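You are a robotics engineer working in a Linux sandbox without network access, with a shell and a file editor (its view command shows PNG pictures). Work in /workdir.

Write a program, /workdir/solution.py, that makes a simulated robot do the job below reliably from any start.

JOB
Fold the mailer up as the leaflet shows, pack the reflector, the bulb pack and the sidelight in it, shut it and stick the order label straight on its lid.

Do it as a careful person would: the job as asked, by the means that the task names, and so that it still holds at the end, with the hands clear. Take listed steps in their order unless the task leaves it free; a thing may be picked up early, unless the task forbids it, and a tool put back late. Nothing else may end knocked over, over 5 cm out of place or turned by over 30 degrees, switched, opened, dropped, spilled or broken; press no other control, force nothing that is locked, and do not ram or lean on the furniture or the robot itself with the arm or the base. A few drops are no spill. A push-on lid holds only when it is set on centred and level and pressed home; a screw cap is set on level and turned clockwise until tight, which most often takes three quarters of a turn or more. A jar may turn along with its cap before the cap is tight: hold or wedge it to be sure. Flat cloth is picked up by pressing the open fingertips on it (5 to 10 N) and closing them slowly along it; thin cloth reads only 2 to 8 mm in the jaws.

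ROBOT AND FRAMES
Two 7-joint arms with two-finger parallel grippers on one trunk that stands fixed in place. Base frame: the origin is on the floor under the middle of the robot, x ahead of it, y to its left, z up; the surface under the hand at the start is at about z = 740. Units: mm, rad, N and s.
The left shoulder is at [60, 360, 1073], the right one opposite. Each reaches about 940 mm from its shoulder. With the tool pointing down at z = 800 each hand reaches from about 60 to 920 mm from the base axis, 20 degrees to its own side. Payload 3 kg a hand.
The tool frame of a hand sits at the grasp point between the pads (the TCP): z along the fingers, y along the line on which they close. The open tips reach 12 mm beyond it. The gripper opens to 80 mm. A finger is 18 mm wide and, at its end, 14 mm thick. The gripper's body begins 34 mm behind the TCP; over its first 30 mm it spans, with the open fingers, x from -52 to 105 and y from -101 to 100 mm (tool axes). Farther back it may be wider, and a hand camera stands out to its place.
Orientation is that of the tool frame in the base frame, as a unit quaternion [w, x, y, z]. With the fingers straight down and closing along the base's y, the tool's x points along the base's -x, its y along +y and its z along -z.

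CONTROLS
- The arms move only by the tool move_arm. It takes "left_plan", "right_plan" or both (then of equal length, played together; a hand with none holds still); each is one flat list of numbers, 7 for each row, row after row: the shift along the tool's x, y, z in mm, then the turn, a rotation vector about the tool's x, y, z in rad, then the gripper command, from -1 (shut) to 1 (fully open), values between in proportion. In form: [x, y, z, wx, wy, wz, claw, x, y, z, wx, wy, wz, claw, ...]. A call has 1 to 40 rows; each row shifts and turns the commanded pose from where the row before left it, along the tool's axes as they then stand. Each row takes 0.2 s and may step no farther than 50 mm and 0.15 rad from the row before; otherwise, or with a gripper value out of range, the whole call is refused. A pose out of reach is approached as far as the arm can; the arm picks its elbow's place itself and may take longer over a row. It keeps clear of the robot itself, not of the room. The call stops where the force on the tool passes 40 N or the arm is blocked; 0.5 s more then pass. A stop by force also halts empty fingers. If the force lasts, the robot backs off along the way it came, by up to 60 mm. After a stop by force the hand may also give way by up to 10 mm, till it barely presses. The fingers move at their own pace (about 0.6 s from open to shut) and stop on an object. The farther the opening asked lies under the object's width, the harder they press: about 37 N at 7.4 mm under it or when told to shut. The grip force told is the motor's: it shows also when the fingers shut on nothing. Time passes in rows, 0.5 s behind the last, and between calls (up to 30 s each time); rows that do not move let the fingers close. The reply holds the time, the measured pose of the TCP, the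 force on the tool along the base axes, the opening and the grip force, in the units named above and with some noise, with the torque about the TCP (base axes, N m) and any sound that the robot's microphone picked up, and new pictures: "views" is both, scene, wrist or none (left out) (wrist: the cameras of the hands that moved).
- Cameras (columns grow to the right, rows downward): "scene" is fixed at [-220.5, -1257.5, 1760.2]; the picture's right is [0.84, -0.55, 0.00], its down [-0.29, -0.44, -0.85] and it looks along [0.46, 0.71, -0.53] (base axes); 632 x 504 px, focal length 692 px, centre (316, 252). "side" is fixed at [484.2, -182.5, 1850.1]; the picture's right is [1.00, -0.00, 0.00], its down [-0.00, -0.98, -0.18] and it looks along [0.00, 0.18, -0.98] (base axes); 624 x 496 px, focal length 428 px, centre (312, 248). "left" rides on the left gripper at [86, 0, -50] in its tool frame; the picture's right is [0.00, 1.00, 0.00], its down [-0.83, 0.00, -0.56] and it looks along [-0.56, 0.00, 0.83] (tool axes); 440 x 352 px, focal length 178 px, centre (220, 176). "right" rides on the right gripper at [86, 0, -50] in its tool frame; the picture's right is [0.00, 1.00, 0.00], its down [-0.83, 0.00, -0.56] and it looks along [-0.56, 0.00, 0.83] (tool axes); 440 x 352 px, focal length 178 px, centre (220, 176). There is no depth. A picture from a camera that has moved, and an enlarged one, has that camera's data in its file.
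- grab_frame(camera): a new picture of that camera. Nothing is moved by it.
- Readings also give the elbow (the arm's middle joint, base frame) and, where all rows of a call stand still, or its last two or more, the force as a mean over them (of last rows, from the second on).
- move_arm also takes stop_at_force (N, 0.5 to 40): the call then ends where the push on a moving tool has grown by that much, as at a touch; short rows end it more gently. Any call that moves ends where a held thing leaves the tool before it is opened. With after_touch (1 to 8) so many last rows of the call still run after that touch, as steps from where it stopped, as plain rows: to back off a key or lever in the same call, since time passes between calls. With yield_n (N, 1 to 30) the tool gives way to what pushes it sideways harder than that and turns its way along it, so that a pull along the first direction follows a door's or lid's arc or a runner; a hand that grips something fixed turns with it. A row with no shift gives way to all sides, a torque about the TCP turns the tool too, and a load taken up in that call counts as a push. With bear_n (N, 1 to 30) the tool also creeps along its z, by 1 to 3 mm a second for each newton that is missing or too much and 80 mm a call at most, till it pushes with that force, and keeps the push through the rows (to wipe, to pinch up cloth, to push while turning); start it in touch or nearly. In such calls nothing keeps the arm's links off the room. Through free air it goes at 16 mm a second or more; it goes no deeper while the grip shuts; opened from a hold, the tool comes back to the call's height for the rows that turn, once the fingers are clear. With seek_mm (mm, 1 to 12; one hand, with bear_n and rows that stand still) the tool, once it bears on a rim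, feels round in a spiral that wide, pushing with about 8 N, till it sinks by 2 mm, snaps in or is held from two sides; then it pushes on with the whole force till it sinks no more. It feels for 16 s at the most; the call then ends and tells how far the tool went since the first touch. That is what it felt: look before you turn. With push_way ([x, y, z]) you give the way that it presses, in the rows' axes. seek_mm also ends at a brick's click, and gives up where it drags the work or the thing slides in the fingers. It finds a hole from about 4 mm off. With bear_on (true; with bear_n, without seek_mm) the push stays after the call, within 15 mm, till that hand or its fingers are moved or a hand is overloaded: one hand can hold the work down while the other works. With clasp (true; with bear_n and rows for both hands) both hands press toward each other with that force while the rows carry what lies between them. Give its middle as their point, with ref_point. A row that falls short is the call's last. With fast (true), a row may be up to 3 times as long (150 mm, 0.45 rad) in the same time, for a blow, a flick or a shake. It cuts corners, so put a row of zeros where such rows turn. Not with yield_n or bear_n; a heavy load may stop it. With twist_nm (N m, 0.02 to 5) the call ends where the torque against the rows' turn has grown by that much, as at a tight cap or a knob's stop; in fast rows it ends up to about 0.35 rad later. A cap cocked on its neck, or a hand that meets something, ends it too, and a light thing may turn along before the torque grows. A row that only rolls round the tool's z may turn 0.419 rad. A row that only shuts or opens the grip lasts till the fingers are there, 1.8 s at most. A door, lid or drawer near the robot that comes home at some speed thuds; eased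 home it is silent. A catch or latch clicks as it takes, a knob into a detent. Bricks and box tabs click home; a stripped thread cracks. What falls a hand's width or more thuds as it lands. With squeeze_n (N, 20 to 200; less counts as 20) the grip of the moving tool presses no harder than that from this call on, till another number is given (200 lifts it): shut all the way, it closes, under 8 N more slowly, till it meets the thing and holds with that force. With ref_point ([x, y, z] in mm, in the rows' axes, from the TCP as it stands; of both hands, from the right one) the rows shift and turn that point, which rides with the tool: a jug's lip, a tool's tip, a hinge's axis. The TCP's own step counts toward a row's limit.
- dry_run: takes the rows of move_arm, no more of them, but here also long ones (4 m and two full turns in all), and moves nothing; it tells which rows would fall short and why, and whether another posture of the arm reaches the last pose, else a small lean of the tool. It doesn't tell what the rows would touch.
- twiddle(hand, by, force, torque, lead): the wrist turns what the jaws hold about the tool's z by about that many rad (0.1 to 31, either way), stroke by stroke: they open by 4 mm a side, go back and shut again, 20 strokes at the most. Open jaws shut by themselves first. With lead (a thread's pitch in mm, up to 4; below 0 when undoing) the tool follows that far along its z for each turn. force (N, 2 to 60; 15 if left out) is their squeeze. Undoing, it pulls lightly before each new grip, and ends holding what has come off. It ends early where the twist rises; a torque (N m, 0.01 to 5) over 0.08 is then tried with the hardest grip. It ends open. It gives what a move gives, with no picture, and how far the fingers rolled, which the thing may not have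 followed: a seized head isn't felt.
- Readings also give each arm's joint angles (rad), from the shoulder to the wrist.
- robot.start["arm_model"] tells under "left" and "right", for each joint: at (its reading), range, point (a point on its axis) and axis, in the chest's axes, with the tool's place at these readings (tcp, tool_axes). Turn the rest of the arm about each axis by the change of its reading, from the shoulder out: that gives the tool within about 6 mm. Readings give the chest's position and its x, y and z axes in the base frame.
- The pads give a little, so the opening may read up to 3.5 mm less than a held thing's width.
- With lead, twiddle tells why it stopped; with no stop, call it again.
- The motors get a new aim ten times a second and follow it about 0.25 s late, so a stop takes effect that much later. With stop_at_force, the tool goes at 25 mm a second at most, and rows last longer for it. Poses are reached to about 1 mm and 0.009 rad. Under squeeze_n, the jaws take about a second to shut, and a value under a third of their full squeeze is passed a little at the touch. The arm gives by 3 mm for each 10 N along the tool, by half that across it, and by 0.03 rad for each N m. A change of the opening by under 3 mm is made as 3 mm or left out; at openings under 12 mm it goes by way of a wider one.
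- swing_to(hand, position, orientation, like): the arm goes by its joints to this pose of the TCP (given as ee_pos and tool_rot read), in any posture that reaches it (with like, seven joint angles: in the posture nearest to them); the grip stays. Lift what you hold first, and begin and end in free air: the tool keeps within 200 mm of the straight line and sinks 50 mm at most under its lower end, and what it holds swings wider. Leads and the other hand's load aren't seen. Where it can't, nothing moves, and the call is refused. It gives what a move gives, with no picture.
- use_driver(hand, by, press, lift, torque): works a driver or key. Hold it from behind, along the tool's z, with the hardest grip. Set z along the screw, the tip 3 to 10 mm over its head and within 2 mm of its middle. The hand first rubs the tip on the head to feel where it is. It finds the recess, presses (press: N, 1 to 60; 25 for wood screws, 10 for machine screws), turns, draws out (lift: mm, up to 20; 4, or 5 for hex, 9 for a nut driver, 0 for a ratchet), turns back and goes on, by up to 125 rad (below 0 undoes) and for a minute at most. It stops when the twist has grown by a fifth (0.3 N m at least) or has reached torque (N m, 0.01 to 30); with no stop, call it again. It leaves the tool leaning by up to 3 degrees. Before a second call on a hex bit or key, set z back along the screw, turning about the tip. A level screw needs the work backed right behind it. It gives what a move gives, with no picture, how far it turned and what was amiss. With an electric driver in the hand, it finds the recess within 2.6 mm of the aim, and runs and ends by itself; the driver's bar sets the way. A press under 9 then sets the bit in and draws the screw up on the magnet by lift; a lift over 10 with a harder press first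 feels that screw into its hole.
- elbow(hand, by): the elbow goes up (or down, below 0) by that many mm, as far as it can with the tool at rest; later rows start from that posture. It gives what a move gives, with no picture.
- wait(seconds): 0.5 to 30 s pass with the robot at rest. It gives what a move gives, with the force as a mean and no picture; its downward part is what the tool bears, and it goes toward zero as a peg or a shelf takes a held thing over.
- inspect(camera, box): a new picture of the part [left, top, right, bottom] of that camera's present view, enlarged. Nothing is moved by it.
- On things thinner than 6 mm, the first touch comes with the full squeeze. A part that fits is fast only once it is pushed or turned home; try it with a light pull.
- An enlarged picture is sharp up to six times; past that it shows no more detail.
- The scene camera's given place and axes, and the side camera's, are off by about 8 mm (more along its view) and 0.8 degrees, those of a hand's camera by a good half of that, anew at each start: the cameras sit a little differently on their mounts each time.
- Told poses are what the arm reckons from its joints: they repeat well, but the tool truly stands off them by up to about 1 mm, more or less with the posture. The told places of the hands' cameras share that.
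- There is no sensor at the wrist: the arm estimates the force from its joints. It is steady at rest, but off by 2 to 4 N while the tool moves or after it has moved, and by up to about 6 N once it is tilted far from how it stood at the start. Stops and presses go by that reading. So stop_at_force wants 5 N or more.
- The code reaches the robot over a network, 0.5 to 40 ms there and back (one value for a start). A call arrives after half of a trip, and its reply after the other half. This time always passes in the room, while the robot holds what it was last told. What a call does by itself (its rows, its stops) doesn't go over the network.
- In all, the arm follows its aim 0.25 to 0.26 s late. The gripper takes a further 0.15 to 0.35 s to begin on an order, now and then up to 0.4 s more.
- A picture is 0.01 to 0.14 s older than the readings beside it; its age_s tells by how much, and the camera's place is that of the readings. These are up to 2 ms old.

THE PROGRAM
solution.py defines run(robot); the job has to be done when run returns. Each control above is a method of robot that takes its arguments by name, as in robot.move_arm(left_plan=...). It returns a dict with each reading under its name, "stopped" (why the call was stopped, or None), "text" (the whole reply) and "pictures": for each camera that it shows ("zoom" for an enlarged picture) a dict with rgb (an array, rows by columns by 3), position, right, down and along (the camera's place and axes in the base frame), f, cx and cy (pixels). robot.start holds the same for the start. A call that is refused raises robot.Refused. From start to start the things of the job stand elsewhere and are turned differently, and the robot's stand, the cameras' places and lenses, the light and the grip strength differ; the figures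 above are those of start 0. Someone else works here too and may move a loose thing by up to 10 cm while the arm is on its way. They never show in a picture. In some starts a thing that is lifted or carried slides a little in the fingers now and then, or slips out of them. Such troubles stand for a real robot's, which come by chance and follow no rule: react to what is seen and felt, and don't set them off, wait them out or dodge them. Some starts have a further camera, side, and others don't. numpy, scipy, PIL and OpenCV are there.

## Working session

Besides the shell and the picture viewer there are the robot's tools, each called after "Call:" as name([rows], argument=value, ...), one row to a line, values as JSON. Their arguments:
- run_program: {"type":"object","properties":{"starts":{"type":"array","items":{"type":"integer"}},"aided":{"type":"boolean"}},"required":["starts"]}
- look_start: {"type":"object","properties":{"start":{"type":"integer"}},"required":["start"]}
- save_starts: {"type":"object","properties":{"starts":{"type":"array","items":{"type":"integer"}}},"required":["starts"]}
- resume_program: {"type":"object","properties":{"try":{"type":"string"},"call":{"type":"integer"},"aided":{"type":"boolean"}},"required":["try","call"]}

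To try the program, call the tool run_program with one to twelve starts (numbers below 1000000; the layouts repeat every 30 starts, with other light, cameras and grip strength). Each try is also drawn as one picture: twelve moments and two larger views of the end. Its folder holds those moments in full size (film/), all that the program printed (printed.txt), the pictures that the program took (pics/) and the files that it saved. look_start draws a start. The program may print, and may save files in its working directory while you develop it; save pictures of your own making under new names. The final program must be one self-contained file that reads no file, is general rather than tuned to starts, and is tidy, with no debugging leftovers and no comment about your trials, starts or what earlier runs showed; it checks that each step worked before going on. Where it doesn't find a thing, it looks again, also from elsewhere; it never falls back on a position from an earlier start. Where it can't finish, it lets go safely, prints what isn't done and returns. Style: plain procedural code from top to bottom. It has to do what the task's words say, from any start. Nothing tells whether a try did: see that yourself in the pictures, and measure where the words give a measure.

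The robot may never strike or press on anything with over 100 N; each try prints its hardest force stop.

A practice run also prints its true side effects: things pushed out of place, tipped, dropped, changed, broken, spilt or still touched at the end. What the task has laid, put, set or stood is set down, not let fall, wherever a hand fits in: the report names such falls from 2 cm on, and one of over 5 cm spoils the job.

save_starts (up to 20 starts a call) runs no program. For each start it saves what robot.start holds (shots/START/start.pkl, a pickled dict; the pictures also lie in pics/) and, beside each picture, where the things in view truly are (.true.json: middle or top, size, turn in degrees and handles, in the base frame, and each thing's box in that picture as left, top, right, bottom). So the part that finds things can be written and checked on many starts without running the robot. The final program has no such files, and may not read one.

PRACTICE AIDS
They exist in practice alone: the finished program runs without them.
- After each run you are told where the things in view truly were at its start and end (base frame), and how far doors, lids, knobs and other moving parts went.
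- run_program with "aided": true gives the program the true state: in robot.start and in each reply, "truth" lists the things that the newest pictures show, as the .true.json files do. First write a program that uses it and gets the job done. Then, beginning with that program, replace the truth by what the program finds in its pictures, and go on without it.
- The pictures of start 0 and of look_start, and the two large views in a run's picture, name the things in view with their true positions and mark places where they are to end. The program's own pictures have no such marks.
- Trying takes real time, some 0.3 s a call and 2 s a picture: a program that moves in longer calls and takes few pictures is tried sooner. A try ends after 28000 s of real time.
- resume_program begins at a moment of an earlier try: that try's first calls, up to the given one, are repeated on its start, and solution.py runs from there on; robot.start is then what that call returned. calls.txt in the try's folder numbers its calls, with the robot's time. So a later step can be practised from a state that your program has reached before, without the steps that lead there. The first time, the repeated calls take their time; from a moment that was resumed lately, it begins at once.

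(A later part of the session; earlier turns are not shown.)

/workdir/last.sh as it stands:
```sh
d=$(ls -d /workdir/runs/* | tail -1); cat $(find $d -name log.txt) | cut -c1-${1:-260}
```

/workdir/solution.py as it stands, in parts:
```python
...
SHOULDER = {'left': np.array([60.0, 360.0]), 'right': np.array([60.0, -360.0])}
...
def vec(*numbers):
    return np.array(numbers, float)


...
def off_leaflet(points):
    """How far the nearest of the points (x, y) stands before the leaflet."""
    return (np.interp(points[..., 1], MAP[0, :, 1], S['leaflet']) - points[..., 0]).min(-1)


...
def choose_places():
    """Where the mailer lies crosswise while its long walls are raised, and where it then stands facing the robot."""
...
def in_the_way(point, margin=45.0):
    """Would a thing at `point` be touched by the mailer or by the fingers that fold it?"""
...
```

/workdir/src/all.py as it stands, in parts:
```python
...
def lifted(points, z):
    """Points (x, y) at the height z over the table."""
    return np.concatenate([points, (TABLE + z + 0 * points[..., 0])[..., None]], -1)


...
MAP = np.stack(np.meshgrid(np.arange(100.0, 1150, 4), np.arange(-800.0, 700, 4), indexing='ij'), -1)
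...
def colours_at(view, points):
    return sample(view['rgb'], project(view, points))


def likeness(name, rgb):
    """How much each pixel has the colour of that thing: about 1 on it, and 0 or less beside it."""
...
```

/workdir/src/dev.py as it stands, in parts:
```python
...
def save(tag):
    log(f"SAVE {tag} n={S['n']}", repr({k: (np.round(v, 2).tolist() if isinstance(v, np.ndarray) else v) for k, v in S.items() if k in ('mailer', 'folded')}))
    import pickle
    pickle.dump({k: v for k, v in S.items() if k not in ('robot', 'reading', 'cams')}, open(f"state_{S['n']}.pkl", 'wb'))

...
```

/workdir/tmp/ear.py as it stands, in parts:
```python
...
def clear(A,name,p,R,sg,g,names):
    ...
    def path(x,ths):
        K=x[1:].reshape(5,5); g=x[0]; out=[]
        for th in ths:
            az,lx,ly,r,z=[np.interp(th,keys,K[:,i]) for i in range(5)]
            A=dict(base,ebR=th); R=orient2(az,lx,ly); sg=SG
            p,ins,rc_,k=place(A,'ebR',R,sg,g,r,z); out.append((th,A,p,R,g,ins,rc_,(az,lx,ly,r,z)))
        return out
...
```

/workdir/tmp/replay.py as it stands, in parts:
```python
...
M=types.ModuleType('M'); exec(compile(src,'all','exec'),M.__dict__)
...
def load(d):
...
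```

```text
truly, parts that move: mailer right lid wing turns from 90 (shut) to 0 (open) degrees: 0 at the start, -0.3 to 151.2 on the way, 89.1 at the end; mailer right back ear turns from 90 (shut) to 0 (open) degrees: 0 at the start, -1.7 to 137.7 on the way, 89.5 at the end; mailer right inner wall turns from 90 (shut) to 0 (open) degrees: -0 at the start, -0 to 107.7 on the way, 87.5 at the end; mailer right wall top turns from 90 (shut) to 0 (open) degrees: -0 at the start, -0 to 98.2 on the way, 91.8 at the end; mailer right outer wall turns from 90 (shut) to 0 (open) degrees: -0 at the start, -0 to 90.4 on the way, 89.6 at the end; mailer left lid wing turns from 90 (shut) to 0 (open) degrees: 0 at the start, 0 to 158.8 on the way, 92.3 at the end; mailer lid turns from 90 (shut) to 0 (open) degrees: -0 at the start, -0 to 91.5 on the way, 91.5 at the end; mailer tuck flap turns from 90 (shut) to 0 (open) degrees: -0 at the start, -0.1 to 111.4 on the way, 88.1 at the end
Done: finding the things
Done: making room
Done: the front wall
Done: the back wall
Done: the right ears
Done: the left ears
Done: the left side wall
Done: the right side wall
Done: packing the reflector
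Done: packing the bulb pack
Done: packing the sidelight
Done: the left wing
Done: the right wing
Done: shutting the lid
Done: the label

start 60: the program ran to its end; ended at 916 s after 443 calls; force stops 0; side effects: none; picture: runs/101_start60/film.png
truly, at the start (base frame, mm): mailer middle [680.0, -101.0, 741.0], turned 58.0 degrees; reflector middle [828.0, 242.0, 748.0], turned -78.0 degrees; mailer inside top [676.0, -99.0, 743.0], turned 58.0 degrees; bulb pack middle [605.0, 161.0, 748.0], turned 3.0 degrees; sidelight middle [576.0, 297.0, 748.0], turned 163.0 degrees; order label middle [521.0, -353.0, 816.0], turned -121.0 degrees; mailer left back ear middle [554.0, -150.0, 741.0], turned to 0.0 degrees (shut 90.0, open 0.0); mailer right lid wing middle [593.0, 70.0, 741.0], turned to 0.0 degrees (shut 90.0, open 0.0); mailer left inner wall middle [580.0, -262.0, 741.0], turned to -0.0 degrees (shut 90.0, open 0.0); mailer left wall top middle [598.0, -233.0, 741.0], turned to -0.0 degrees (shut 90.0, open 0.0); mailer left lid wing middle [487.0, -100.0, 741.0], turned to 0.0 degrees (shut 90.0, open 0.0); mailer left outer wall middle [617.0, -204.0, 741.0], turned to -0.0 degrees (shut 90.0, open 0.0); label feeder middle [567.0, -380.0, 777.0], turned -121.0 degrees; mailer tuck flap middle [474.0, 26.0, 741.0], turned to -0.0 degrees (shut 90.0, open 0.0); mailer right back ear middle [667.0, 33.0, 741.0], turned to 0.0 degrees (shut 90.0, open 0.0); mailer back wall middle [609.0, -58.0, 741.0], turned to -0.0 degrees (shut 90.0, open 0.0)
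truly, at the end (base frame, mm): mailer middle [576.0, 97.0, 741.0], turned -89.0 degrees; reflector middle [580.0, 142.0, 751.0], turned 1.0 degrees; mailer inside top [580.0, 97.0, 743.0], turned -89.0 degrees; bulb pack middle [583.0, 59.0, 751.0], turned 1.0 degrees; sidelight middle [582.0, 103.0, 751.0], turned 180.0 degrees; order label middle [577.0, 76.0, 804.0], turned -89.0 degrees; label feeder middle [567.0, -380.0, 777.0], turned -121.0 degrees; mailer left wall top middle [574.0, 182.0, 804.0], turned to 94.8 degrees (shut 90.0, open 0.0); mailer right wall top middle [577.0, 12.0, 805.0], turned to 88.3 degrees (shut 90.0, open 0.0); mailer left front ear middle [545.0, 182.0, 772.0], turned to 89.4 degrees (shut 90.0, open 0.0); mailer right front ear middle [548.0, 11.0, 772.0], turned to 89.4 degrees (shut 90.0, open 0.0); mailer left outer wall middle [574.0, 185.0, 773.0], turned to 89.6 degrees (shut 90.0, open 0.0); mailer right outer wall middle [577.0, 8.0, 773.0], turned to 89.6 degrees (shut 90.0, open 0.0); mailer left lid wing middle [576.0, 173.0, 779.0], turned to 91.7 degrees (shut 90.0, open 0.0); mailer left inner wall middle [574.0, 178.0, 773.0], turned to 84.6 degrees (shut 90.0, open 0.0); mailer right lid wing middle [578.0, 20.0, 779.0], turned to 89.1 degrees (shut 90.0, open 0.0)
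truly, parts that move: mailer left back ear turns from 90 (shut) to 0 (open) degrees: 0 at the start, -5.6 to 138.6 on the way, 89.5 at the end; mailer right lid wing turns from 90 (shut) to 0 (open) degrees: 0 at the start, 0 to 149.3 on the way, 89.1 at the end; mailer left inner wall turns from 90 (shut) to 0 (open) degrees: -0 at the start, -0 to 112.2 on the way, 84.6 at the end; mailer left wall top turns from 90 (shut) to 0 (open) degrees: -0 at the start, -0.3 to 97.8 on the way, 94.8 at the end; mailer left lid wing turns from 90 (shut) to 0 (open) degrees: 0 at the start, 0 to 158.6 on the way, 91.7 at the end; mailer left outer wall turns from 90 (shut) to 0 (open) degrees: -0 at the start, -5.1 to 90.5 on the way, 89.6 at the end; mailer tuck flap turns from 90 (shut) to 0 (open) degrees: -0 at the start, -0.1 to 114 on the way, 88.1 at the end; mailer right back ear turns from 90 (shut) to 0 (open) degrees: 0 at the start, -5.6 to 135.1 on the way, 89.5 at the end
Done: finding the things
Done: making room
Done: the front wall
Done: the back wall
Done: the right ears
Done: the left ears
Done: the left side wall
Done: the right side wall
Done: packing the reflector
Done: packing the bulb pack
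Done: packing the sidelight
Done: the left wing
Done: the right wing
Done: shutting the lid
Done: the label

start 61: the program ran to its end; ended at 952 s after 445 calls; force stops 0; side effects: none; picture: runs/101_start61/film.png
truly, at the start (base frame, mm): mailer middle [425.0, -123.0, 741.0], turned -122.0 degrees; reflector middle [487.0, 207.0, 748.0], turned 76.0 degrees; mailer inside top [428.0, -125.0, 743.0], turned -122.0 degrees; bulb pack middle [380.0, 181.0, 748.0], turned 72.0 degrees; sidelight middle [638.0, 94.0, 748.0], turned 61.0 degrees; order label middle [385.0, -580.0, 816.0], turned -52.0 degrees; mailer right lid wing middle [510.0, -295.0, 741.0], turned to 0.0 degrees (shut 90.0, open 0.0); label feeder middle [427.0, -547.0, 777.0], turned -52.0 degrees; mailer tuck flap middle [629.0, -252.0, 741.0], turned to -0.0 degrees (shut 90.0, open 0.0); mailer right back ear middle [436.0, -257.0, 741.0], turned to 0.0 degrees (shut 90.0, open 0.0); mailer lid middle [564.0, -211.0, 741.0], turned to -0.0 degrees (shut 90.0, open 0.0); mailer back wall middle [495.0, -167.0, 741.0], turned to -0.0 degrees (shut 90.0, open 0.0); mailer right wall top middle [342.0, -253.0, 741.0], turned to -0.0 degrees (shut 90.0, open 0.0); mailer right inner wall middle [324.0, -282.0, 741.0], turned to -0.0 degrees (shut 90.0, open 0.0); mailer right outer wall middle [361.0, -224.0, 741.0], turned to -0.0 degrees (shut 90.0, open 0.0); mailer left lid wing middle [617.0, -126.0, 741.0], turned to 0.0 degrees (shut 90.0, open 0.0)
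truly, at the end (base frame, mm): mailer middle [498.0, 9.0, 741.0], turned -90.0 degrees; reflector middle [502.0, 55.0, 751.0], turned 179.0 degrees; mailer inside top [502.0, 9.0, 743.0], turned -90.0 degrees; bulb pack middle [506.0, -27.0, 751.0], turned -180.0 degrees; sidelight middle [505.0, 17.0, 751.0], turned 179.0 degrees; order label middle [497.0, -13.0, 804.0], turned -90.0 degrees; label feeder middle [427.0, -547.0, 777.0], turned -52.0 degrees; mailer right wall top middle [498.0, -76.0, 805.0], turned to 88.7 degrees (shut 90.0, open 0.0); mailer left wall top middle [498.0, 94.0, 804.0], turned to 94.8 degrees (shut 90.0, open 0.0); mailer left outer wall middle [498.0, 97.0, 773.0], turned to 89.6 degrees (shut 90.0, open 0.0); mailer right outer wall middle [498.0, -80.0, 773.0], turned to 89.6 degrees (shut 90.0, open 0.0); mailer left front ear middle [469.0, 94.0, 772.0], turned to 89.4 degrees (shut 90.0, open 0.0); mailer right lid wing middle [499.0, -69.0, 779.0], turned to 89.1 degrees (shut 90.0, open 0.0); mailer right front ear middle [469.0, -76.0, 772.0], turned to 89.4 degrees (shut 90.0, open 0.0); mailer right inner wall middle [498.0, -73.0, 774.0], turned to 90.6 degrees (shut 90.0, open 0.0); mailer left lid wing middle [500.0, 85.0, 779.0], turned to 92.2 degrees (shut 90.0, open 0.0)
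truly, parts that move: mailer right lid wing turns from 90 (shut) to 0 (open) degrees: 0 at the start, 0 to 148.1 on the way, 89.1 at the end; mailer tuck flap turns from 90 (shut) to 0 (open) degrees: -0 at the start, -0 to 118 on the way, 88.1 at the end; mailer right back ear turns from 90 (shut) to 0 (open) degrees: 0 at the start, -6.7 to 139.2 on the way, 89.5 at the end; mailer lid turns from 90 (shut) to 0 (open) degrees: -0 at the start, -2.7 to 91.5 on the way, 91.5 at the end; mailer back wall turns from 90 (shut) to 0 (open) degrees: -0 at the start, -0 to 139.3 on the way, 91.1 at the end; mailer right wall top turns from 90 (shut) to 0 (open) degrees: -0 at the start, -0 to 98.1 on the way, 88.7 at the end; mailer right inner wall turns from 90 (shut) to 0 (open) degrees: -0 at the start, -0 to 111.4 on the way, 90.6 at the end; mailer right outer wall turns from 90 (shut) to 0 (open) degrees: -0 at the start, -0 to 90.4 on the way, 89.6 at the end
Done: finding the things
Done: making room
Done: the front wall
Done: the back wall
Done: the right ears
Done: the left ears
Done: the left side wall
Done: the right side wall
Done: packing the reflector
Done: packing the bulb pack
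Done: packing the sidelight
Done: the left wing
Done: the right wing
Done: shutting the lid
Done: the label

start 62: the program ran to its end; ended at 966 s after 462 calls; force stops 0; side effects: none; picture: runs/101_start62/film.png
truly, at the start (base frame, mm): mailer middle [535.0, -46.0, 741.0], turned 162.0 degrees; reflector middle [494.0, 191.0, 748.0], turned 9.0 degrees; mailer inside top [534.0, -50.0, 743.0], turned 162.0 degrees; bulb pack middle [643.0, 165.0, 748.0], turned 16.0 degrees; sidelight middle [467.0, 394.0, 748.0], turned -1.0 degrees; order label middle [614.0, -418.0, 816.0], turned -87.0 degrees; mailer left lid wing middle [579.0, -233.0, 741.0], turned to 0.0 degrees (shut 90.0, open 0.0); mailer left back ear middle [612.0, -157.0, 741.0], turned to 0.0 degrees (shut 90.0, open 0.0); mailer lid middle [484.0, -203.0, 741.0], turned to -0.0 degrees (shut 90.0, open 0.0); mailer back wall middle [509.0, -125.0, 741.0], turned to -0.0 degrees (shut 90.0, open 0.0); mailer tuck flap middle [460.0, -276.0, 741.0], turned to -0.0 degrees (shut 90.0, open 0.0); label feeder middle [668.0, -416.0, 777.0], turned -87.0 degrees; mailer left outer wall middle [649.0, -83.0, 741.0], turned to -0.0 degrees (shut 90.0, open 0.0); mailer left wall top middle [682.0, -94.0, 741.0], turned to -0.0 degrees (shut 90.0, open 0.0); mailer left inner wall middle [714.0, -104.0, 741.0], turned to -0.0 degrees (shut 90.0, open 0.0); mailer right lid wing middle [389.0, -172.0, 741.0], turned to 0.0 degrees (shut 90.0, open 0.0)
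truly, at the end (base frame, mm): mailer middle [498.0, 39.0, 741.0], turned -91.0 degrees; reflector middle [504.0, 84.0, 751.0], turned -1.0 degrees; mailer inside top [502.0, 39.0, 743.0], turned -91.0 degrees; bulb pack middle [507.0, 3.0, 751.0], turned -1.0 degrees; sidelight middle [507.0, 47.0, 751.0], turned -2.0 degrees; order label middle [499.0, 19.0, 804.0], turned -91.0 degrees; label feeder middle [668.0, -415.0, 777.0], turned -87.0 degrees; mailer right wall top middle [497.0, -47.0, 805.0], turned to 87.3 degrees (shut 90.0, open 0.0); mailer left wall top middle [500.0, 124.0, 805.0], turned to 88.2 degrees (shut 90.0, open 0.0); mailer right outer wall middle [497.0, -50.0, 773.0], turned to 89.6 degrees (shut 90.0, open 0.0); mailer left outer wall middle [500.0, 127.0, 773.0], turned to 89.6 degrees (shut 90.0, open 0.0); mailer right inner wall middle [497.0, -43.0, 774.0], turned to 92.0 degrees (shut 90.0, open 0.0); mailer right front ear middle [468.0, -46.0, 772.0], turned to 89.4 degrees (shut 90.0, open 0.0); mailer right lid wing middle [499.0, -37.0, 779.0], turned to 94.1 degrees (shut 90.0, open 0.0); mailer right back ear middle [525.0, -47.0, 771.0], turned to 89.5 degrees (shut 90.0, open 0.0); mailer left front ear middle [471.0, 124.0, 772.0], turned to 89.5 degrees (shut 90.0, open 0.0)
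truly, parts that move: mailer left lid wing turns from 90 (shut) to 0 (open) degrees: 0 at the start, 0 to 156.8 on the way, 91.8 at the end; mailer left back ear turns from 90 (shut) to 0 (open) degrees: 0 at the start, -4.4 to 136.8 on the way, 89.5 at the end; mailer lid turns from 90 (shut) to 0 (open) degrees: -0 at the start, -0 to 91.5 on the way, 91.5 at the end; mailer back wall turns from 90 (shut) to 0 (open) degrees: -0 at the start, -0 to 137.7 on the way, 91.1 at the end; mailer tuck flap turns from 90 (shut) to 0 (open) degrees: -0 at the start, -0.1 to 113.6 on the way, 88.1 at the end; mailer left outer wall turns from 90 (shut) to 0 (open) degrees: -0 at the start, -3.4 to 90.5 on the way, 89.6 at the end; mailer left wall top turns from 90 (shut) to 0 (open) degrees: -0 at the start, -0.3 to 96.6 on the way, 88.2 at the end; mailer left inner wall turns from 90 (shut) to 0 (open) degrees: -0 at the start, -0 to 118.1 on the way, 91.2 at the end
Done: finding the things
Done: making room
Done: the front wall
Done: the back wall
Done: the right ears
Done: the left ears
Done: the left side wall
Done: the right side wall
Done: packing the reflector
Done: packing the bulb pack
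Done: packing the sidelight
Done: the left wing
Done: the right wing
Done: shutting the lid
Done: the label

start 65: the program ran to its end; ended at 126 s after 94 calls; force stops 0; side effects: none; picture: runs/101_start65/film.png
truly, at the start (base frame, mm): mailer middle [736.0, -32.0, 741.0], turned 77.0 degrees; reflector middle [559.0, 216.0, 748.0], turned -66.0 degrees; mailer inside top [732.0, -31.0, 743.0], turned 77.0 degrees; bulb pack middle [654.0, 229.0, 748.0], turned -29.0 degrees; sidelight middle [648.0, 339.0, 748.0], turned -18.0 degrees; order label middle [519.0, -300.0, 816.0], turned -99.0 degrees; mailer left lid wing middle [553.0, -93.0, 741.0], turned to 0.0 degrees (shut 90.0, open 0.0); label feeder middle [573.0, -308.0, 777.0], turned -99.0 degrees; mailer left back ear middle [632.0, -119.0, 741.0], turned to 0.0 degrees (shut 90.0, open 0.0); mailer lid middle [576.0, 5.0, 741.0], turned to -0.0 degrees (shut 90.0, open 0.0); mailer left wall top middle [701.0, -183.0, 741.0], turned to -0.0 degrees (shut 90.0, open 0.0); mailer left inner wall middle [694.0, -216.0, 741.0], turned to -0.0 degrees (shut 90.0, open 0.0); mailer left outer wall middle [709.0, -149.0, 741.0], turned to -0.0 degrees (shut 90.0, open 0.0); mailer tuck flap middle [500.0, 22.0, 741.0], turned to -0.0 degrees (shut 90.0, open 0.0); mailer back wall middle [655.0, -14.0, 741.0], turned to -0.0 degrees (shut 90.0, open 0.0); mailer left front ear middle [791.0, -155.0, 741.0], turned to -0.0 degrees (shut 90.0, open 0.0)
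truly, at the end (base frame, mm): mailer middle [736.0, -32.0, 741.0], turned 77.0 degrees; reflector middle [591.0, 555.0, 748.0], turned -1.0 degrees; mailer inside top [732.0, -31.0, 743.0], turned 77.0 degrees; bulb pack middle [654.0, 229.0, 748.0], turned -29.0 degrees; sidelight middle [710.0, 540.0, 748.0], turned -1.0 degrees; order label middle [519.0, -300.0, 816.0], turned -99.0 degrees; label feeder middle [573.0, -308.0, 777.0], turned -99.0 degrees; mailer right lid wing middle [598.0, 102.0, 741.0], turned to 0.0 degrees (shut 90.0, open 0.0); mailer left inner wall middle [694.0, -216.0, 741.0], turned to -0.0 degrees (shut 90.0, open 0.0); mailer left wall top middle [701.0, -183.0, 741.0], turned to -0.0 degrees (shut 90.0, open 0.0); mailer left lid wing middle [553.0, -93.0, 741.0], turned to 0.0 degrees (shut 90.0, open 0.0); mailer tuck flap middle [500.0, 22.0, 741.0], turned to -0.0 degrees (shut 90.0, open 0.0); mailer right back ear middle [680.0, 91.0, 741.0], turned to 0.0 degrees (shut 90.0, open 0.0); mailer left back ear middle [632.0, -119.0, 741.0], turned to 0.0 degrees (shut 90.0, open 0.0); mailer left outer wall middle [709.0, -149.0, 741.0], turned to -0.0 degrees (shut 90.0, open 0.0); mailer lid middle [576.0, 5.0, 741.0], turned to -0.0 degrees (shut 90.0, open 0.0)
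truly, parts that move: mailer left lid wing turns from 90 (shut) to 0 (open) degrees: 0 at the start, 0 to 0 on the way, 0 at the end; mailer left back ear turns from 90 (shut) to 0 (open) degrees: 0 at the start, 0 to 0 on the way, 0 at the end; mailer lid turns from 90 (shut) to 0 (open) degrees: -0 at the start, -0 to -0 on the way, -0 at the end; mailer left wall top turns from 90 (shut) to 0 (open) degrees: -0 at the start, -0 to -0 on the way, -0 at the end; mailer left inner wall turns from 90 (shut) to 0 (open) degrees: -0 at the start, -0 to -0 on the way, -0 at the end; mailer left outer wall turns from 90 (shut) to 0 (open) degrees: -0 at the start, -0 to -0 on the way, -0 at the end; mailer tuck flap turns from 90 (shut) to 0 (open) degrees: -0 at the start, -0 to -0 on the way, -0 at the end; mailer back wall turns from 90 (shut) to 0 (open) degrees: -0 at the start, -0 to -0 on the way, -0 at the end
Done: finding the things
Trouble in make_room: there is no free spot to put the goods aside
Trouble in make_room: there is no free spot to put the goods aside
Trouble in make_room: there is no free spot to put the goods aside
Not done: making room, the front wall, the back wall, the right ears, the left ears, the left side wall, the right side wall, packing the reflector, packing the bulb pack, packing the sidelight, the left wing, the right wing, shutting the lid, the label

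start 66: the program ran to its end; ended at 865 s after 397 calls; force stops 0; side effects: none; picture: runs/101_start66/film.png
truly, at the start (base frame, mm): mailer middle [423.0, -80.0, 741.0], turned -105.0 degrees; reflector middle [368.0, 369.0, 748.0], turned 151.0 degrees; mailer inside top [427.0, -81.0, 743.0], turned -105.0 degrees; bulb pack middle [605.0, 141.0, 748.0], turned -56.0 degrees; sidelight middle [350.0, 199.0, 748.0], turned 51.0 degrees; order label middle [562.0, -411.0, 816.0], turned -88.0 degrees; mailer left inner wall middle [471.0, 103.0, 741.0], turned to -0.0 degrees (shut 90.0, open 0.0); mailer right lid wing middle [556.0, -218.0, 741.0], turned to 0.0 degrees (shut 90.0, open 0.0); mailer left wall top middle [463.0, 70.0, 741.0], turned to -0.0 degrees (shut 90.0, open 0.0); mailer right back ear middle [474.0, -204.0, 741.0], turned to 0.0 degrees (shut 90.0, open 0.0); mailer lid middle [582.0, -122.0, 741.0], turned to -0.0 degrees (shut 90.0, open 0.0); mailer left outer wall middle [454.0, 36.0, 741.0], turned to -0.0 degrees (shut 90.0, open 0.0); label feeder middle [616.0, -409.0, 777.0], turned -88.0 degrees; mailer back wall middle [503.0, -101.0, 741.0], turned to -0.0 degrees (shut 90.0, open 0.0); mailer tuck flap middle [657.0, -141.0, 741.0], turned to -0.0 degrees (shut 90.0, open 0.0); mailer right outer wall middle [392.0, -196.0, 741.0], turned to -0.0 degrees (shut 90.0, open 0.0)
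truly, at the end (base frame, mm): mailer middle [502.0, 42.0, 741.0], turned -87.0 degrees; reflector middle [505.0, 88.0, 751.0], turned -179.0 degrees; mailer inside top [506.0, 42.0, 743.0], turned -87.0 degrees; bulb pack middle [510.0, 5.0, 751.0], turned 2.0 degrees; sidelight middle [506.0, 48.0, 751.0], turned 0.0 degrees; order label middle [503.0, 21.0, 804.0], turned -87.0 degrees; label feeder middle [616.0, -408.0, 777.0], turned -88.0 degrees; mailer right wall top middle [506.0, -43.0, 804.0], turned to 92.6 degrees (shut 90.0, open 0.0); mailer left wall top middle [498.0, 127.0, 804.0], turned to 94.8 degrees (shut 90.0, open 0.0); mailer right outer wall middle [506.0, -47.0, 773.0], turned to 89.6 degrees (shut 90.0, open 0.0); mailer left outer wall middle [498.0, 130.0, 773.0], turned to 89.6 degrees (shut 90.0, open 0.0); mailer right front ear middle [477.0, -45.0, 772.0], turned to 89.4 degrees (shut 90.0, open 0.0); mailer right lid wing middle [507.0, -35.0, 779.0], turned to 89.7 degrees (shut 90.0, open 0.0); mailer right inner wall middle [506.0, -39.0, 774.0], turned to 86.7 degrees (shut 90.0, open 0.0); mailer left back ear middle [526.0, 128.0, 771.0], turned to 89.5 degrees (shut 90.0, open 0.0); mailer left lid wing middle [500.0, 117.0, 779.0], turned to 93.6 degrees (shut 90.0, open 0.0)
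truly, parts that move: mailer left inner wall turns from 90 (shut) to 0 (open) degrees: -0 at the start, -0 to 117.9 on the way, 84.5 at the end; mailer right lid wing turns from 90 (shut) to 0 (open) degrees: 0 at the start, -1 to 152.9 on the way, 89.7 at the end; mailer left wall top turns from 90 (shut) to 0 (open) degrees: -0 at the start, -0.4 to 97.7 on the way, 94.8 at the end; mailer right back ear turns from 90 (shut) to 0 (open) degrees: 0 at the start, -2.5 to 138.9 on the way, 89.5 at the end; mailer lid turns from 90 (shut) to 0 (open) degrees: -0 at the start, -0 to 91.5 on the way, 91.5 at the end; mailer left outer wall turns from 90 (shut) to 0 (open) degrees: -0 at the start, -3.8 to 90.4 on the way, 89.6 at the end; mailer back wall turns from 90 (shut) to 0 (open) degrees: -0 at the start, -0 to 136.3 on the way, 91 at the end; mailer tuck flap turns from 90 (shut) to 0 (open) degrees: -0 at the start, -0.1 to 112.1 on the way, 88.1 at the end
Done: finding the things
Done: making room
Done: the front wall
Done: the back wall
Done: the right ears
Done: the left ears
Done: the left side wall
Done: the right side wall
Done: packing the reflector
Done: packing the bulb pack
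Done: packing the sidelight
Done: the left wing
Done: the right wing
Done: shutting the lid
Done: the label

start 67: the program ran to its end; ended at 957 s after 452 calls; force stops 0; side effects: none; picture: runs/101_start67/film.png
truly, at the start (base frame, mm): mailer middle [556.0, -207.0, 741.0], turned 131.0 degrees; reflector middle [318.0, 174.0, 748.0], turned 85.0 degrees; mailer inside top [553.0, -210.0, 743.0], turned 131.0 degrees; bulb pack middle [328.0, 13.0, 748.0], turned -46.0 degrees; sidelight middle [500.0, 117.0, 748.0], turned -110.0 degrees; order label middle [422.0, -600.0, 816.0], turned -77.0 degrees; mailer right inner wall middle [432.0, -65.0, 741.0], turned to -0.0 degrees (shut 90.0, open 0.0); mailer right front ear middle [547.0, -72.0, 741.0], turned to -0.0 degrees (shut 90.0, open 0.0); mailer right wall top middle [454.0, -90.0, 741.0], turned to -0.0 degrees (shut 90.0, open 0.0); mailer right outer wall middle [477.0, -117.0, 741.0], turned to -0.0 degrees (shut 90.0, open 0.0); mailer left lid wing middle [498.0, -391.0, 741.0], turned to 0.0 degrees (shut 90.0, open 0.0); mailer left back ear middle [565.0, -342.0, 741.0], turned to 0.0 degrees (shut 90.0, open 0.0); mailer lid middle [432.0, -315.0, 741.0], turned to -0.0 degrees (shut 90.0, open 0.0); mailer back wall middle [493.0, -262.0, 741.0], turned to -0.0 degrees (shut 90.0, open 0.0); mailer tuck flap middle [373.0, -366.0, 741.0], turned to -0.0 degrees (shut 90.0, open 0.0); mailer left outer wall middle [635.0, -298.0, 741.0], turned to -0.0 degrees (shut 90.0, open 0.0)
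truly, at the end (base frame, mm): mailer middle [496.0, 5.0, 741.0], turned -88.0 degrees; reflector middle [500.0, 51.0, 751.0], turned -179.0 degrees; mailer inside top [500.0, 5.0, 743.0], turned -88.0 degrees; bulb pack middle [506.0, -32.0, 751.0], turned 2.0 degrees; sidelight middle [503.0, 13.0, 751.0], turned 1.0 degrees; order label middle [498.0, -16.0, 804.0], turned -88.0 degrees; mailer right wall top middle [499.0, -80.0, 804.0], turned to 92.0 degrees (shut 90.0, open 0.0); mailer left wall top middle [494.0, 90.0, 804.0], turned to 94.8 degrees (shut 90.0, open 0.0); label feeder middle [474.0, -588.0, 777.0], turned -77.0 degrees; mailer right outer wall middle [499.0, -84.0, 773.0], turned to 89.6 degrees (shut 90.0, open 0.0); mailer left outer wall middle [494.0, 93.0, 773.0], turned to 89.6 degrees (shut 90.0, open 0.0); mailer right front ear middle [470.0, -81.0, 772.0], turned to 89.4 degrees (shut 90.0, open 0.0); mailer right lid wing middle [500.0, -72.0, 779.0], turned to 89.0 degrees (shut 90.0, open 0.0); mailer right inner wall middle [499.0, -76.0, 774.0], turned to 87.3 degrees (shut 90.0, open 0.0); mailer left lid wing middle [496.0, 81.0, 779.0], turned to 92.1 degrees (shut 90.0, open 0.0); mailer left back ear middle [522.0, 91.0, 771.0], turned to 89.5 degrees (shut 90.0, open 0.0)
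truly, parts that move: mailer right inner wall turns from 90 (shut) to 0 (open) degrees: -0 at the start, -0 to 113.4 on the way, 87.3 at the end; mailer right front ear turns from 90 (shut) to 0 (open) degrees: -0 at the start, -21.1 to 153.7 on the way, 89.4 at the end; mailer right wall top turns from 90 (shut) to 0 (open) degrees: -0 at the start, -0 to 98.1 on the way, 92 at the end; mailer right outer wall turns from 90 (shut) to 0 (open) degrees: -0 at the start, -0 to 90.4 on the way, 89.6 at the end; mailer left lid wing turns from 90 (shut) to 0 (open) degrees: 0 at the start, -0.1 to 156.8 on the way, 92.1 at the end; mailer left back ear turns from 90 (shut) to 0 (open) degrees: 0 at the start, -7.9 to 139.1 on the way, 89.5 at the end; mailer lid turns from 90 (shut) to 0 (open) degrees: -0 at the start, -1.8 to 91.5 on the way, 91.5 at the end; mailer back wall turns from 90 (shut) to 0 (open) degrees: -0 at the start, -0 to 140 on the way, 91.1 at the end
Done: finding the things
Done: making room
Done: the front wall
Done: the back wall
Done: the right ears
Done: the left ears
Done: the left side wall
Done: the right side wall
Done: packing the reflector
Done: packing the bulb pack
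Done: packing the sidelight
Done: the left wing
Done: the right wing
Done: shutting the lid
Done: the label

start 72: the program ran to its end; ended at 866 s after 406 calls; force stops 0; side effects: none; picture: runs/101_start72/film.png
truly, at the start (base frame, mm): mailer middle [507.0, 13.0, 741.0], turned 124.0 degrees; reflector middle [366.0, 321.0, 748.0], turned -39.0 degrees; mailer inside top [504.0, 11.0, 743.0], turned 124.0 degrees; bulb pack middle [612.0, 308.0, 748.0], turned 22.0 degrees; sidelight middle [506.0, 276.0, 748.0], turned 109.0 degrees; order label middle [361.0, -458.0, 816.0], turned -97.0 degrees; mailer left inner wall middle [614.0, -143.0, 741.0], turned to -0.0 degrees (shut 90.0, open 0.0); mailer left wall top middle [595.0, -115.0, 741.0], turned to -0.0 degrees (shut 90.0, open 0.0); mailer left outer wall middle [575.0, -86.0, 741.0], turned to -0.0 degrees (shut 90.0, open 0.0); mailer left back ear middle [501.0, -122.0, 741.0], turned to 0.0 degrees (shut 90.0, open 0.0); mailer left lid wing middle [428.0, -163.0, 741.0], turned to 0.0 degrees (shut 90.0, open 0.0); mailer left front ear middle [635.0, -30.0, 741.0], turned to -0.0 degrees (shut 90.0, open 0.0); leaflet middle [847.0, -78.0, 873.0], turned -74.0 degrees; mailer back wall middle [438.0, -34.0, 741.0], turned to -0.0 degrees (shut 90.0, open 0.0); mailer lid middle [371.0, -80.0, 741.0], turned to -0.0 degrees (shut 90.0, open 0.0); mailer front wall middle [575.0, 60.0, 741.0], turned to 0.0 degrees (shut 90.0, open 0.0)
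truly, at the end (base frame, mm): mailer middle [501.0, 7.0, 741.0], turned -89.0 degrees; reflector middle [505.0, 53.0, 751.0], turned 0.0 degrees; mailer inside top [505.0, 7.0, 743.0], turned -89.0 degrees; bulb pack middle [510.0, -30.0, 751.0], turned 0.0 degrees; sidelight middle [508.0, 15.0, 751.0], turned 179.0 degrees; order label middle [501.0, -14.0, 804.0], turned -89.0 degrees; label feeder middle [414.0, -465.0, 777.0], turned -97.0 degrees; mailer right wall top middle [502.0, -78.0, 804.0], turned to 93.2 degrees (shut 90.0, open 0.0); mailer left wall top middle [501.0, 92.0, 804.0], turned to 94.8 degrees (shut 90.0, open 0.0); mailer right outer wall middle [502.0, -81.0, 773.0], turned to 89.6 degrees (shut 90.0, open 0.0); mailer left outer wall middle [500.0, 96.0, 773.0], turned to 89.6 degrees (shut 90.0, open 0.0); mailer right front ear middle [473.0, -78.0, 772.0], turned to 89.4 degrees (shut 90.0, open 0.0); mailer right lid wing middle [504.0, -70.0, 779.0], turned to 89.0 degrees (shut 90.0, open 0.0); mailer right inner wall middle [502.0, -74.0, 773.0], turned to 86.1 degrees (shut 90.0, open 0.0); mailer left front ear middle [471.0, 92.0, 772.0], turned to 89.4 degrees (shut 90.0, open 0.0); mailer left lid wing middle [502.0, 84.0, 779.0], turned to 91.3 degrees (shut 90.0, open 0.0)
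truly, parts that move: mailer left inner wall turns from 90 (shut) to 0 (open) degrees: -0 at the start, -0 to 111 on the way, 84.5 at the end; mailer left wall top turns from 90 (shut) to 0 (open) degrees: -0 at the start, -0.2 to 98.2 on the way, 94.8 at the end; mailer left outer wall turns from 90 (shut) to 0 (open) degrees: -0 at the start, -0 to 90.5 on the way, 89.6 at the end; mailer left back ear turns from 90 (shut) to 0 (open) degrees: 0 at the start, -6.7 to 138.1 on the way, 89.5 at the end; mailer left lid wing turns from 90 (shut) to 0 (open) degrees: 0 at the start, -0.6 to 156.1 on the way, 91.3 at the end; mailer left front ear turns from 90 (shut) to 0 (open) degrees: -0 at the start, -24.4 to 155.6 on the way, 89.4 at the end; mailer back wall turns from 90 (shut) to 0 (open) degrees: -0 at the start, -0 to 139.4 on the way, 90.9 at the end; mailer lid turns from 90 (shut) to 0 (open) degrees: -0 at the start, -1 to 91.5 on the way, 91.5 at the end
Done: finding the things
Done: making room
Done: the front wall
Done: the back wall
Done: the right ears
Done: the left ears
Done: the left side wall
Done: the right side wall
Done: packing the reflector
Done: packing the bulb pack
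Done: packing the sidelight
Done: the left wing
Done: the right wing
Done: shutting the lid
Done: the label
```

```bash
cd /workdir && cp solution.py old/solution_101.py; grep -n "DEV\|log(" solution.py | cut -c1-80; cat > tmp/park.py <<'E'
from replay import *
import pickle
def spots():
    S=M.S; ok=[]
    for x in range(70,600,15):
        for y in np.arange(150,S['left edge']-45,15):
            s=M.vec(S['near edge']+x,y)
            if M.off_leaflet(s+[(75,-105),(75,0),(75,105)])>0 and 335<np.linalg.norm(s-M.SHOULDER['left'])<765 and not M.in_the_way(s,52): ok.append(s)
    return np.array(ok)
if __name__=='__main__':
    for d in sys.argv[1:]:
        load(d); S=M.S; M.choose_places()
        print(d[-8:],'near',S['near edge'],'left',S['left edge'],'leaflet',S['leaflet'].min(),'mailer',S['mailer'],'cross',S['crosswise'],S['facing'])
        ok=spots(); print(len(ok))
        for y in np.unique(ok[:,1])[::-1]: print(y,ok[ok[:,1]==y,0].astype(int).tolist())
E
cd tmp; python3 park.py /workdir/runs/101_start65 ; python3 replay.py /workdir/runs/086_start35; ls sv | wc -l; ls sv | head -3
```

```text
374:        S['grey'][hand] = np.median(rgb[(np.abs(np.log(rgb[..., 0] / rgb[...
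_start65 near 520.0 left 648.0 leaflet 1080.0 mailer [736.9 -31.2  77. ] cross [730.   57.3   0. ] [630.  147.3 -90. ]
67
600.0 [590, 605, 620, 635, 650, 665, 680, 695, 710, 725, 740, 755, 770, 785]
585.0 [590, 605, 620, 635, 650, 665, 680, 695, 710, 725, 740, 755, 770, 785]
570.0 [590, 605, 620, 635, 650, 665, 680, 695, 710, 725, 740, 755, 770, 785]
555.0 [590, 605, 620, 635, 650, 665, 680, 695, 710, 725, 740, 755, 770, 785]
540.0 [680, 695, 710, 725, 740, 755, 770, 785, 800]
525.0 [785, 800]
_start35 near 448.0 left 648.0 leaflet 1000.0 mailer [736.3 -32.3  77.1] label [ 520.  -299.9  -98.5] cross [658.   55.5   0. ] [558.  145.5 -90. ]
51
073_start14.pkl
073_start5.pkl
073_start9.pkl
```

```bash
cd /workdir/tmp && cat > edge65.py <<'E'
from replay import *
import cv2
views=load('/workdir/runs/101_start65'); S=M.S
grid=M.MAP; band=(-700,450); axis=0
grid = np.ascontiguousarray(grid[:, (grid[0, :, 1] > band[0]) & (grid[0, :, 1] < band[1])])
maps=[M.colours_at(v,M.lifted(grid,0)) for v in views]
rgb=np.concatenate(maps,1); rgb[M.likeness('card',rgb)>0.3]=np.nan
steps=np.abs(rgb[4:]-rgb[:-4]).sum(2)
sharp=steps>np.maximum(0.1,0.7*cv2.dilate(np.nan_to_num(steps),np.ones((9,1))))
sh=(sharp.sum(1)+1)/(np.isfinite(steps).sum(1)+1)
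print([(int(x),round(float(s),2),int(n)) for x,s,n in zip(grid[2:-2,0,0],sh,np.isfinite(steps).sum(1)) if 400<x<580])
med=np.nanmedian([M.colours_at(v,M.lifted(M.MAP,0)) for v in views],0)
im=np.uint8(np.clip(np.nan_to_num(med)*130,0,255))[::-1,::-1]
Image.fromarray(im).resize((750,526)).save('m.png')
E
python3 edge65.py 2>/dev/null
```

```text
[(404, 0.26, 1541), (408, 0.28, 1547), (412, 0.25, 1546), (416, 0.24, 1549), (420, 0.2, 1548), (424, 0.18, 1554), (428, 0.12, 1555), (432, 0.1, 1561), (436, 0.23, 1803), (440, 0.19, 1909), (444, 0.49, 1917), (448, 0.6, 1924), (452, 0.43, 1917), (456, 0.43, 1865), (460, 0.05, 1820), (464, 0.05, 1776), (468, 0.06, 1734), (472, 0.06, 1702), (476, 0.08, 1672), (480, 0.11, 1648), (484, 0.15, 1649), (488, 0.17, 1659), (492, 0.17, 1659), (496, 0.15, 1656), (500, 0.13, 1663), (504, 0.13, 1665), (508, 0.13, 1658), (512, 0.16, 1602), (516, 0.15, 1549), (520, 0.16, 1545), (524, 0.19, 1529), (528, 0.19, 1521), (532, 0.18, 1515), (536, 0.19, 1519), (540, 0.18, 1514), (544, 0.17, 1519), (548, 0.17, 1509), (552, 0.19, 1501), (556, 0.2, 1493), (560, 0.2, 1496), (564, 0.17, 1488), (568, 0.13, 1491), (572, 0.13, 1505), (576, 0.12, 1512)]
```

View /workdir/tmp/m.png

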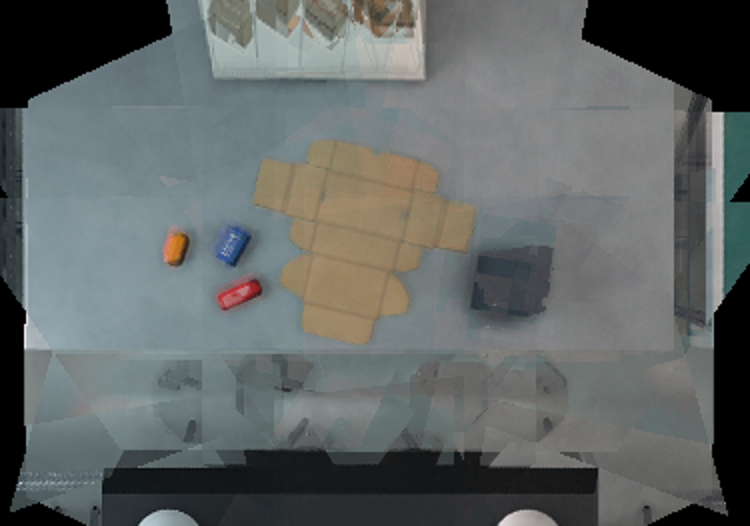

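```bash
cd /workdir/tmp && mkdir -p lf && cat > lfsave.py <<'E'
from replay import *
import pickle, warnings; warnings.simplefilter('ignore')
from multiprocessing import Pool
last={}
for d in sorted(glob.glob('/workdir/runs/*')):
    k=int(d.split('/')[-1][:3]); s=int(d.split('start')[-1])
    if k>=80 and os.path.exists(d+'/pics/000_left.png') and len(glob.glob(d+'/pics/0[01]?_left.png'))>=6: last[s]=d
def job(s):
    f=f'lf/{s}.pkl'
    if os.path.exists(f): return
    try: views=load(last[s])
    except Exception as e: print(s,last[s],repr(e)); return
    S=dict(M.S); S.pop('robot'); S['views']=[dict(v,rgb=v['rgb'].astype(np.float16)) for v in views[-10:]]; pickle.dump(S,open(f,'wb'))
with Pool(4) as p: p.map(job,sorted(last))
E
nproc; timeout 560 python3 lfsave.py; ls lf | wc -l; cat > lfshow.py <<'E'
from replay import *
import pickle, warnings, cv2; warnings.simplefilter('ignore')
def get(s):
    S=M.S; S.clear(); S.update(pickle.load(open(f'/workdir/tmp/lf/{s}.pkl','rb')))
    for v in S['views']: v['rgb']=v['rgb'].astype(np.float32)
    return S
ALL=sorted((int(os.path.basename(f)[:-4]) for f in glob.glob('/workdir/tmp/lf/*.pkl')),key=lambda s:(s%30,s))
if __name__=='__main__':
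    for s in ALL:
        S=get(s); print(f"{s}:{S['near edge']:.0f}/{S['leaflet'].min():.0f}",end=' ')
E
python3 lfshow.py
```

```text
2
65
30:448/908 60:448/920 1:304/736 31:308/736 61:304/736 2:352/840 32:352/840 62:356/840 33:304/788 63:304/788 34:356/816 35:448/1000 65:520/1080 36:252/712 66:252/712 7:204/704 37:204/700 67:204/704 8:304/772 38:304/768 68:304/772 39:204/708 10:252/768 40:256/768 70:256/772 11:304/756 41:308/756 12:304/712 42:304/708 72:304/712 13:404/860 43:404/860 44:204/692 15:256/732 45:252/736 16:204/684 46:204/684 17:256/704 47:252/700 18:304/688 48:304/688 19:256/752 49:256/756 20:256/688 50:256/688 80:256/688 21:356/788 51:352/788 22:308/764 52:300/760 23:252/684 53:256/684 24:304/760 54:304/760 25:452/912 55:448/916 26:304/788 56:304/788 86:304/792 27:304/728 57:304/728 28:256/696 58:256/696 29:252/720 59:252/720 
```

```bash
cd /workdir/tmp && cat > lf2.py <<'E'
from lfshow import *
rows=[]
for s in ALL:
    S=get(s); L=S['leaflet'] if s!=65 else S['leaflet']-86
    med=np.nanmedian([M.colours_at(v,M.lifted(M.MAP,0)) for v in S['views']],0)
    ys=np.flatnonzero(L<L.min()+60); ys=ys[8:-8]
    i=((L[ys]-100)/4).astype(int)
    on=np.nanmedian(med[np.clip(i+4,0,262),ys],0); off=np.nanmedian(med[i-8,ys],0)
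    far=med[(M.MAP[...,0]>S['mailer'][0])&(M.MAP[...,0]<L[None]-20)&(M.MAP[...,0]<S['near edge']+650)&(np.abs(M.MAP[...,1]+50)<500)]
    far=far[M.likeness('card',far)<0.2]
    rows.append((s,on[1],on[0]-on[2],off[1],off[0]-off[2],np.nanpercentile(far[:,1],98),np.nanpercentile(far[:,0]-far[:,2],90)))
R=np.array(rows); np.set_printoptions(precision=2)
print('cols: start, g on, r-b on, g off, r-b off, table g98, table r-b 90'); print(R[R[:,0]==65]); print(np.nanpercentile(R[:,1:],[0,5,50,95,100],axis=0)); print(R[np.argsort(R[:,2])[:6]]); print(R[np.argsort(R[:,1])[:4]])
E
python3 lf2.py
```

```text
cols: start, g on, r-b on, g off, r-b off, table g98, table r-b 90
[[65.    1.29  0.09  0.99 -0.06  1.37 -0.01]]
[[ 1.14  0.09  0.85 -0.06  1.03 -0.01]
 [ 1.18  0.12  0.93 -0.02  1.07  0.  ]
 [ 1.31  0.14  0.99 -0.01  1.13  0.01]
 [ 1.41  0.15  1.06  0.03  1.25  0.01]
 [ 1.47  0.16  1.1   0.04  1.37  0.02]]
[[65.    1.29  0.09  0.99 -0.06  1.37 -0.01]
 [29.    1.15  0.12  0.97 -0.01  1.1   0.  ]
 [48.    1.17  0.12  0.97 -0.01  1.15  0.  ]
 [60.    1.14  0.12  0.87 -0.    1.07  0.01]
 [30.    1.19  0.12  0.96 -0.01  1.13  0.  ]
 [72.    1.19  0.12  0.98 -0.01  1.08  0.  ]]
[[60.    1.14  0.12  0.87 -0.    1.07  0.01]
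 [29.    1.15  0.12  0.97 -0.01  1.1   0.  ]
 [48.    1.17  0.12  0.97 -0.01  1.15  0.  ]
 [35.    1.18  0.12  0.85  0.    1.07  0.01]]
```

```bash
cd /workdir && grep -n "leaflet" src/all.py | head -50 && cat tmp/lfshow.py && ls tmp/lf | wc -l
```

```text
418:    if name == 'leaflet':
531:    before_leaflet = MAP[..., 0] < S['leaflet'].min() + 60
532:    return match(votes_of(views, 'label', LABEL_HEIGHT, 4) * before_leaflet, LABEL, range(-170, -10, 5))
535:def find_leaflet(views):
536:    """For each y of the map, the x at which the leaflet begins."""
539:    shown = np.uint8((votes_of(views, 'leaflet', 0) > 0) & (MAP[..., 0] > S['mailer'][0]) & (blank == 0))
542:        raise Trouble('the leaflet was not found')
543:    leaflet = cv2.dilate(np.uint8(parts == 1 + sizes[1:, 4].argmax()), np.ones((1, 9)))
544:    return np.where(leaflet, MAP[..., 0], 2000).min(0)
581:    """Finds the blank, the goods, the label, the leaflet and the table's edges, and how the cameras sit."""
589:        S['leaflet'] = find_leaflet(views)
598:        near = max(table_edge(views, 0, places[:, 0].min() - 30, -1, (-700, 450)), S['leaflet'].min() - 560)
601:        log('near', near, 'end', S['left edge'], 'far', S['leaflet'].min())  # DEV
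623:        votes = votes_of(views, 'card', 3 if flat else 20) * (MAP[..., 0] < S['leaflet'])
691:def off_leaflet(points):
692:    """How far the nearest of the points (x, y) stands before the leaflet."""
693:    return (np.interp(points[..., 1], MAP[0, :, 1], S['leaflet']) - points[..., 0]).min(-1)
709:    near, leaflet = S['near edge'], S['leaflet'].min()
710:    for x in max(near + 210, min(500, leaflet - 242)) - np.arange(0, 150, 3):
712:        if off_leaflet(placed(BLANK, S['crosswise'])) > 18:
714:    S['facing'] = vec(min(max(near + 110, 490), leaflet - 195), max(feeder + 380, 0), -90)
732:        if (off_leaflet(spot + [(75, -105), (75, 0), (75, 105)]) > 0
754:    return np.min([off_feeder(card), off_leaflet(card) + 4, off_goods(card)], 0)
765:                  off_leaflet(points - np.outer(z, (0.5, 0))) - 3, off_goods(points[..., z < 25, :])]
from replay import *
import pickle, warnings, cv2; warnings.simplefilter('ignore')
def get(s):
    S=M.S; S.clear(); S.update(pickle.load(open(f'/workdir/tmp/lf/{s}.pkl','rb')))
    for v in S['views']: v['rgb']=v['rgb'].astype(np.float32)
    return S
ALL=sorted((int(os.path.basename(f)[:-4]) for f in glob.glob('/workdir/tmp/lf/*.pkl')),key=lambda s:(s%30,s))
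if __name__=='__main__':
    for s in ALL:
        S=get(s); print(f"{s}:{S['near edge']:.0f}/{S['leaflet'].min():.0f}",end=' ')
65
```

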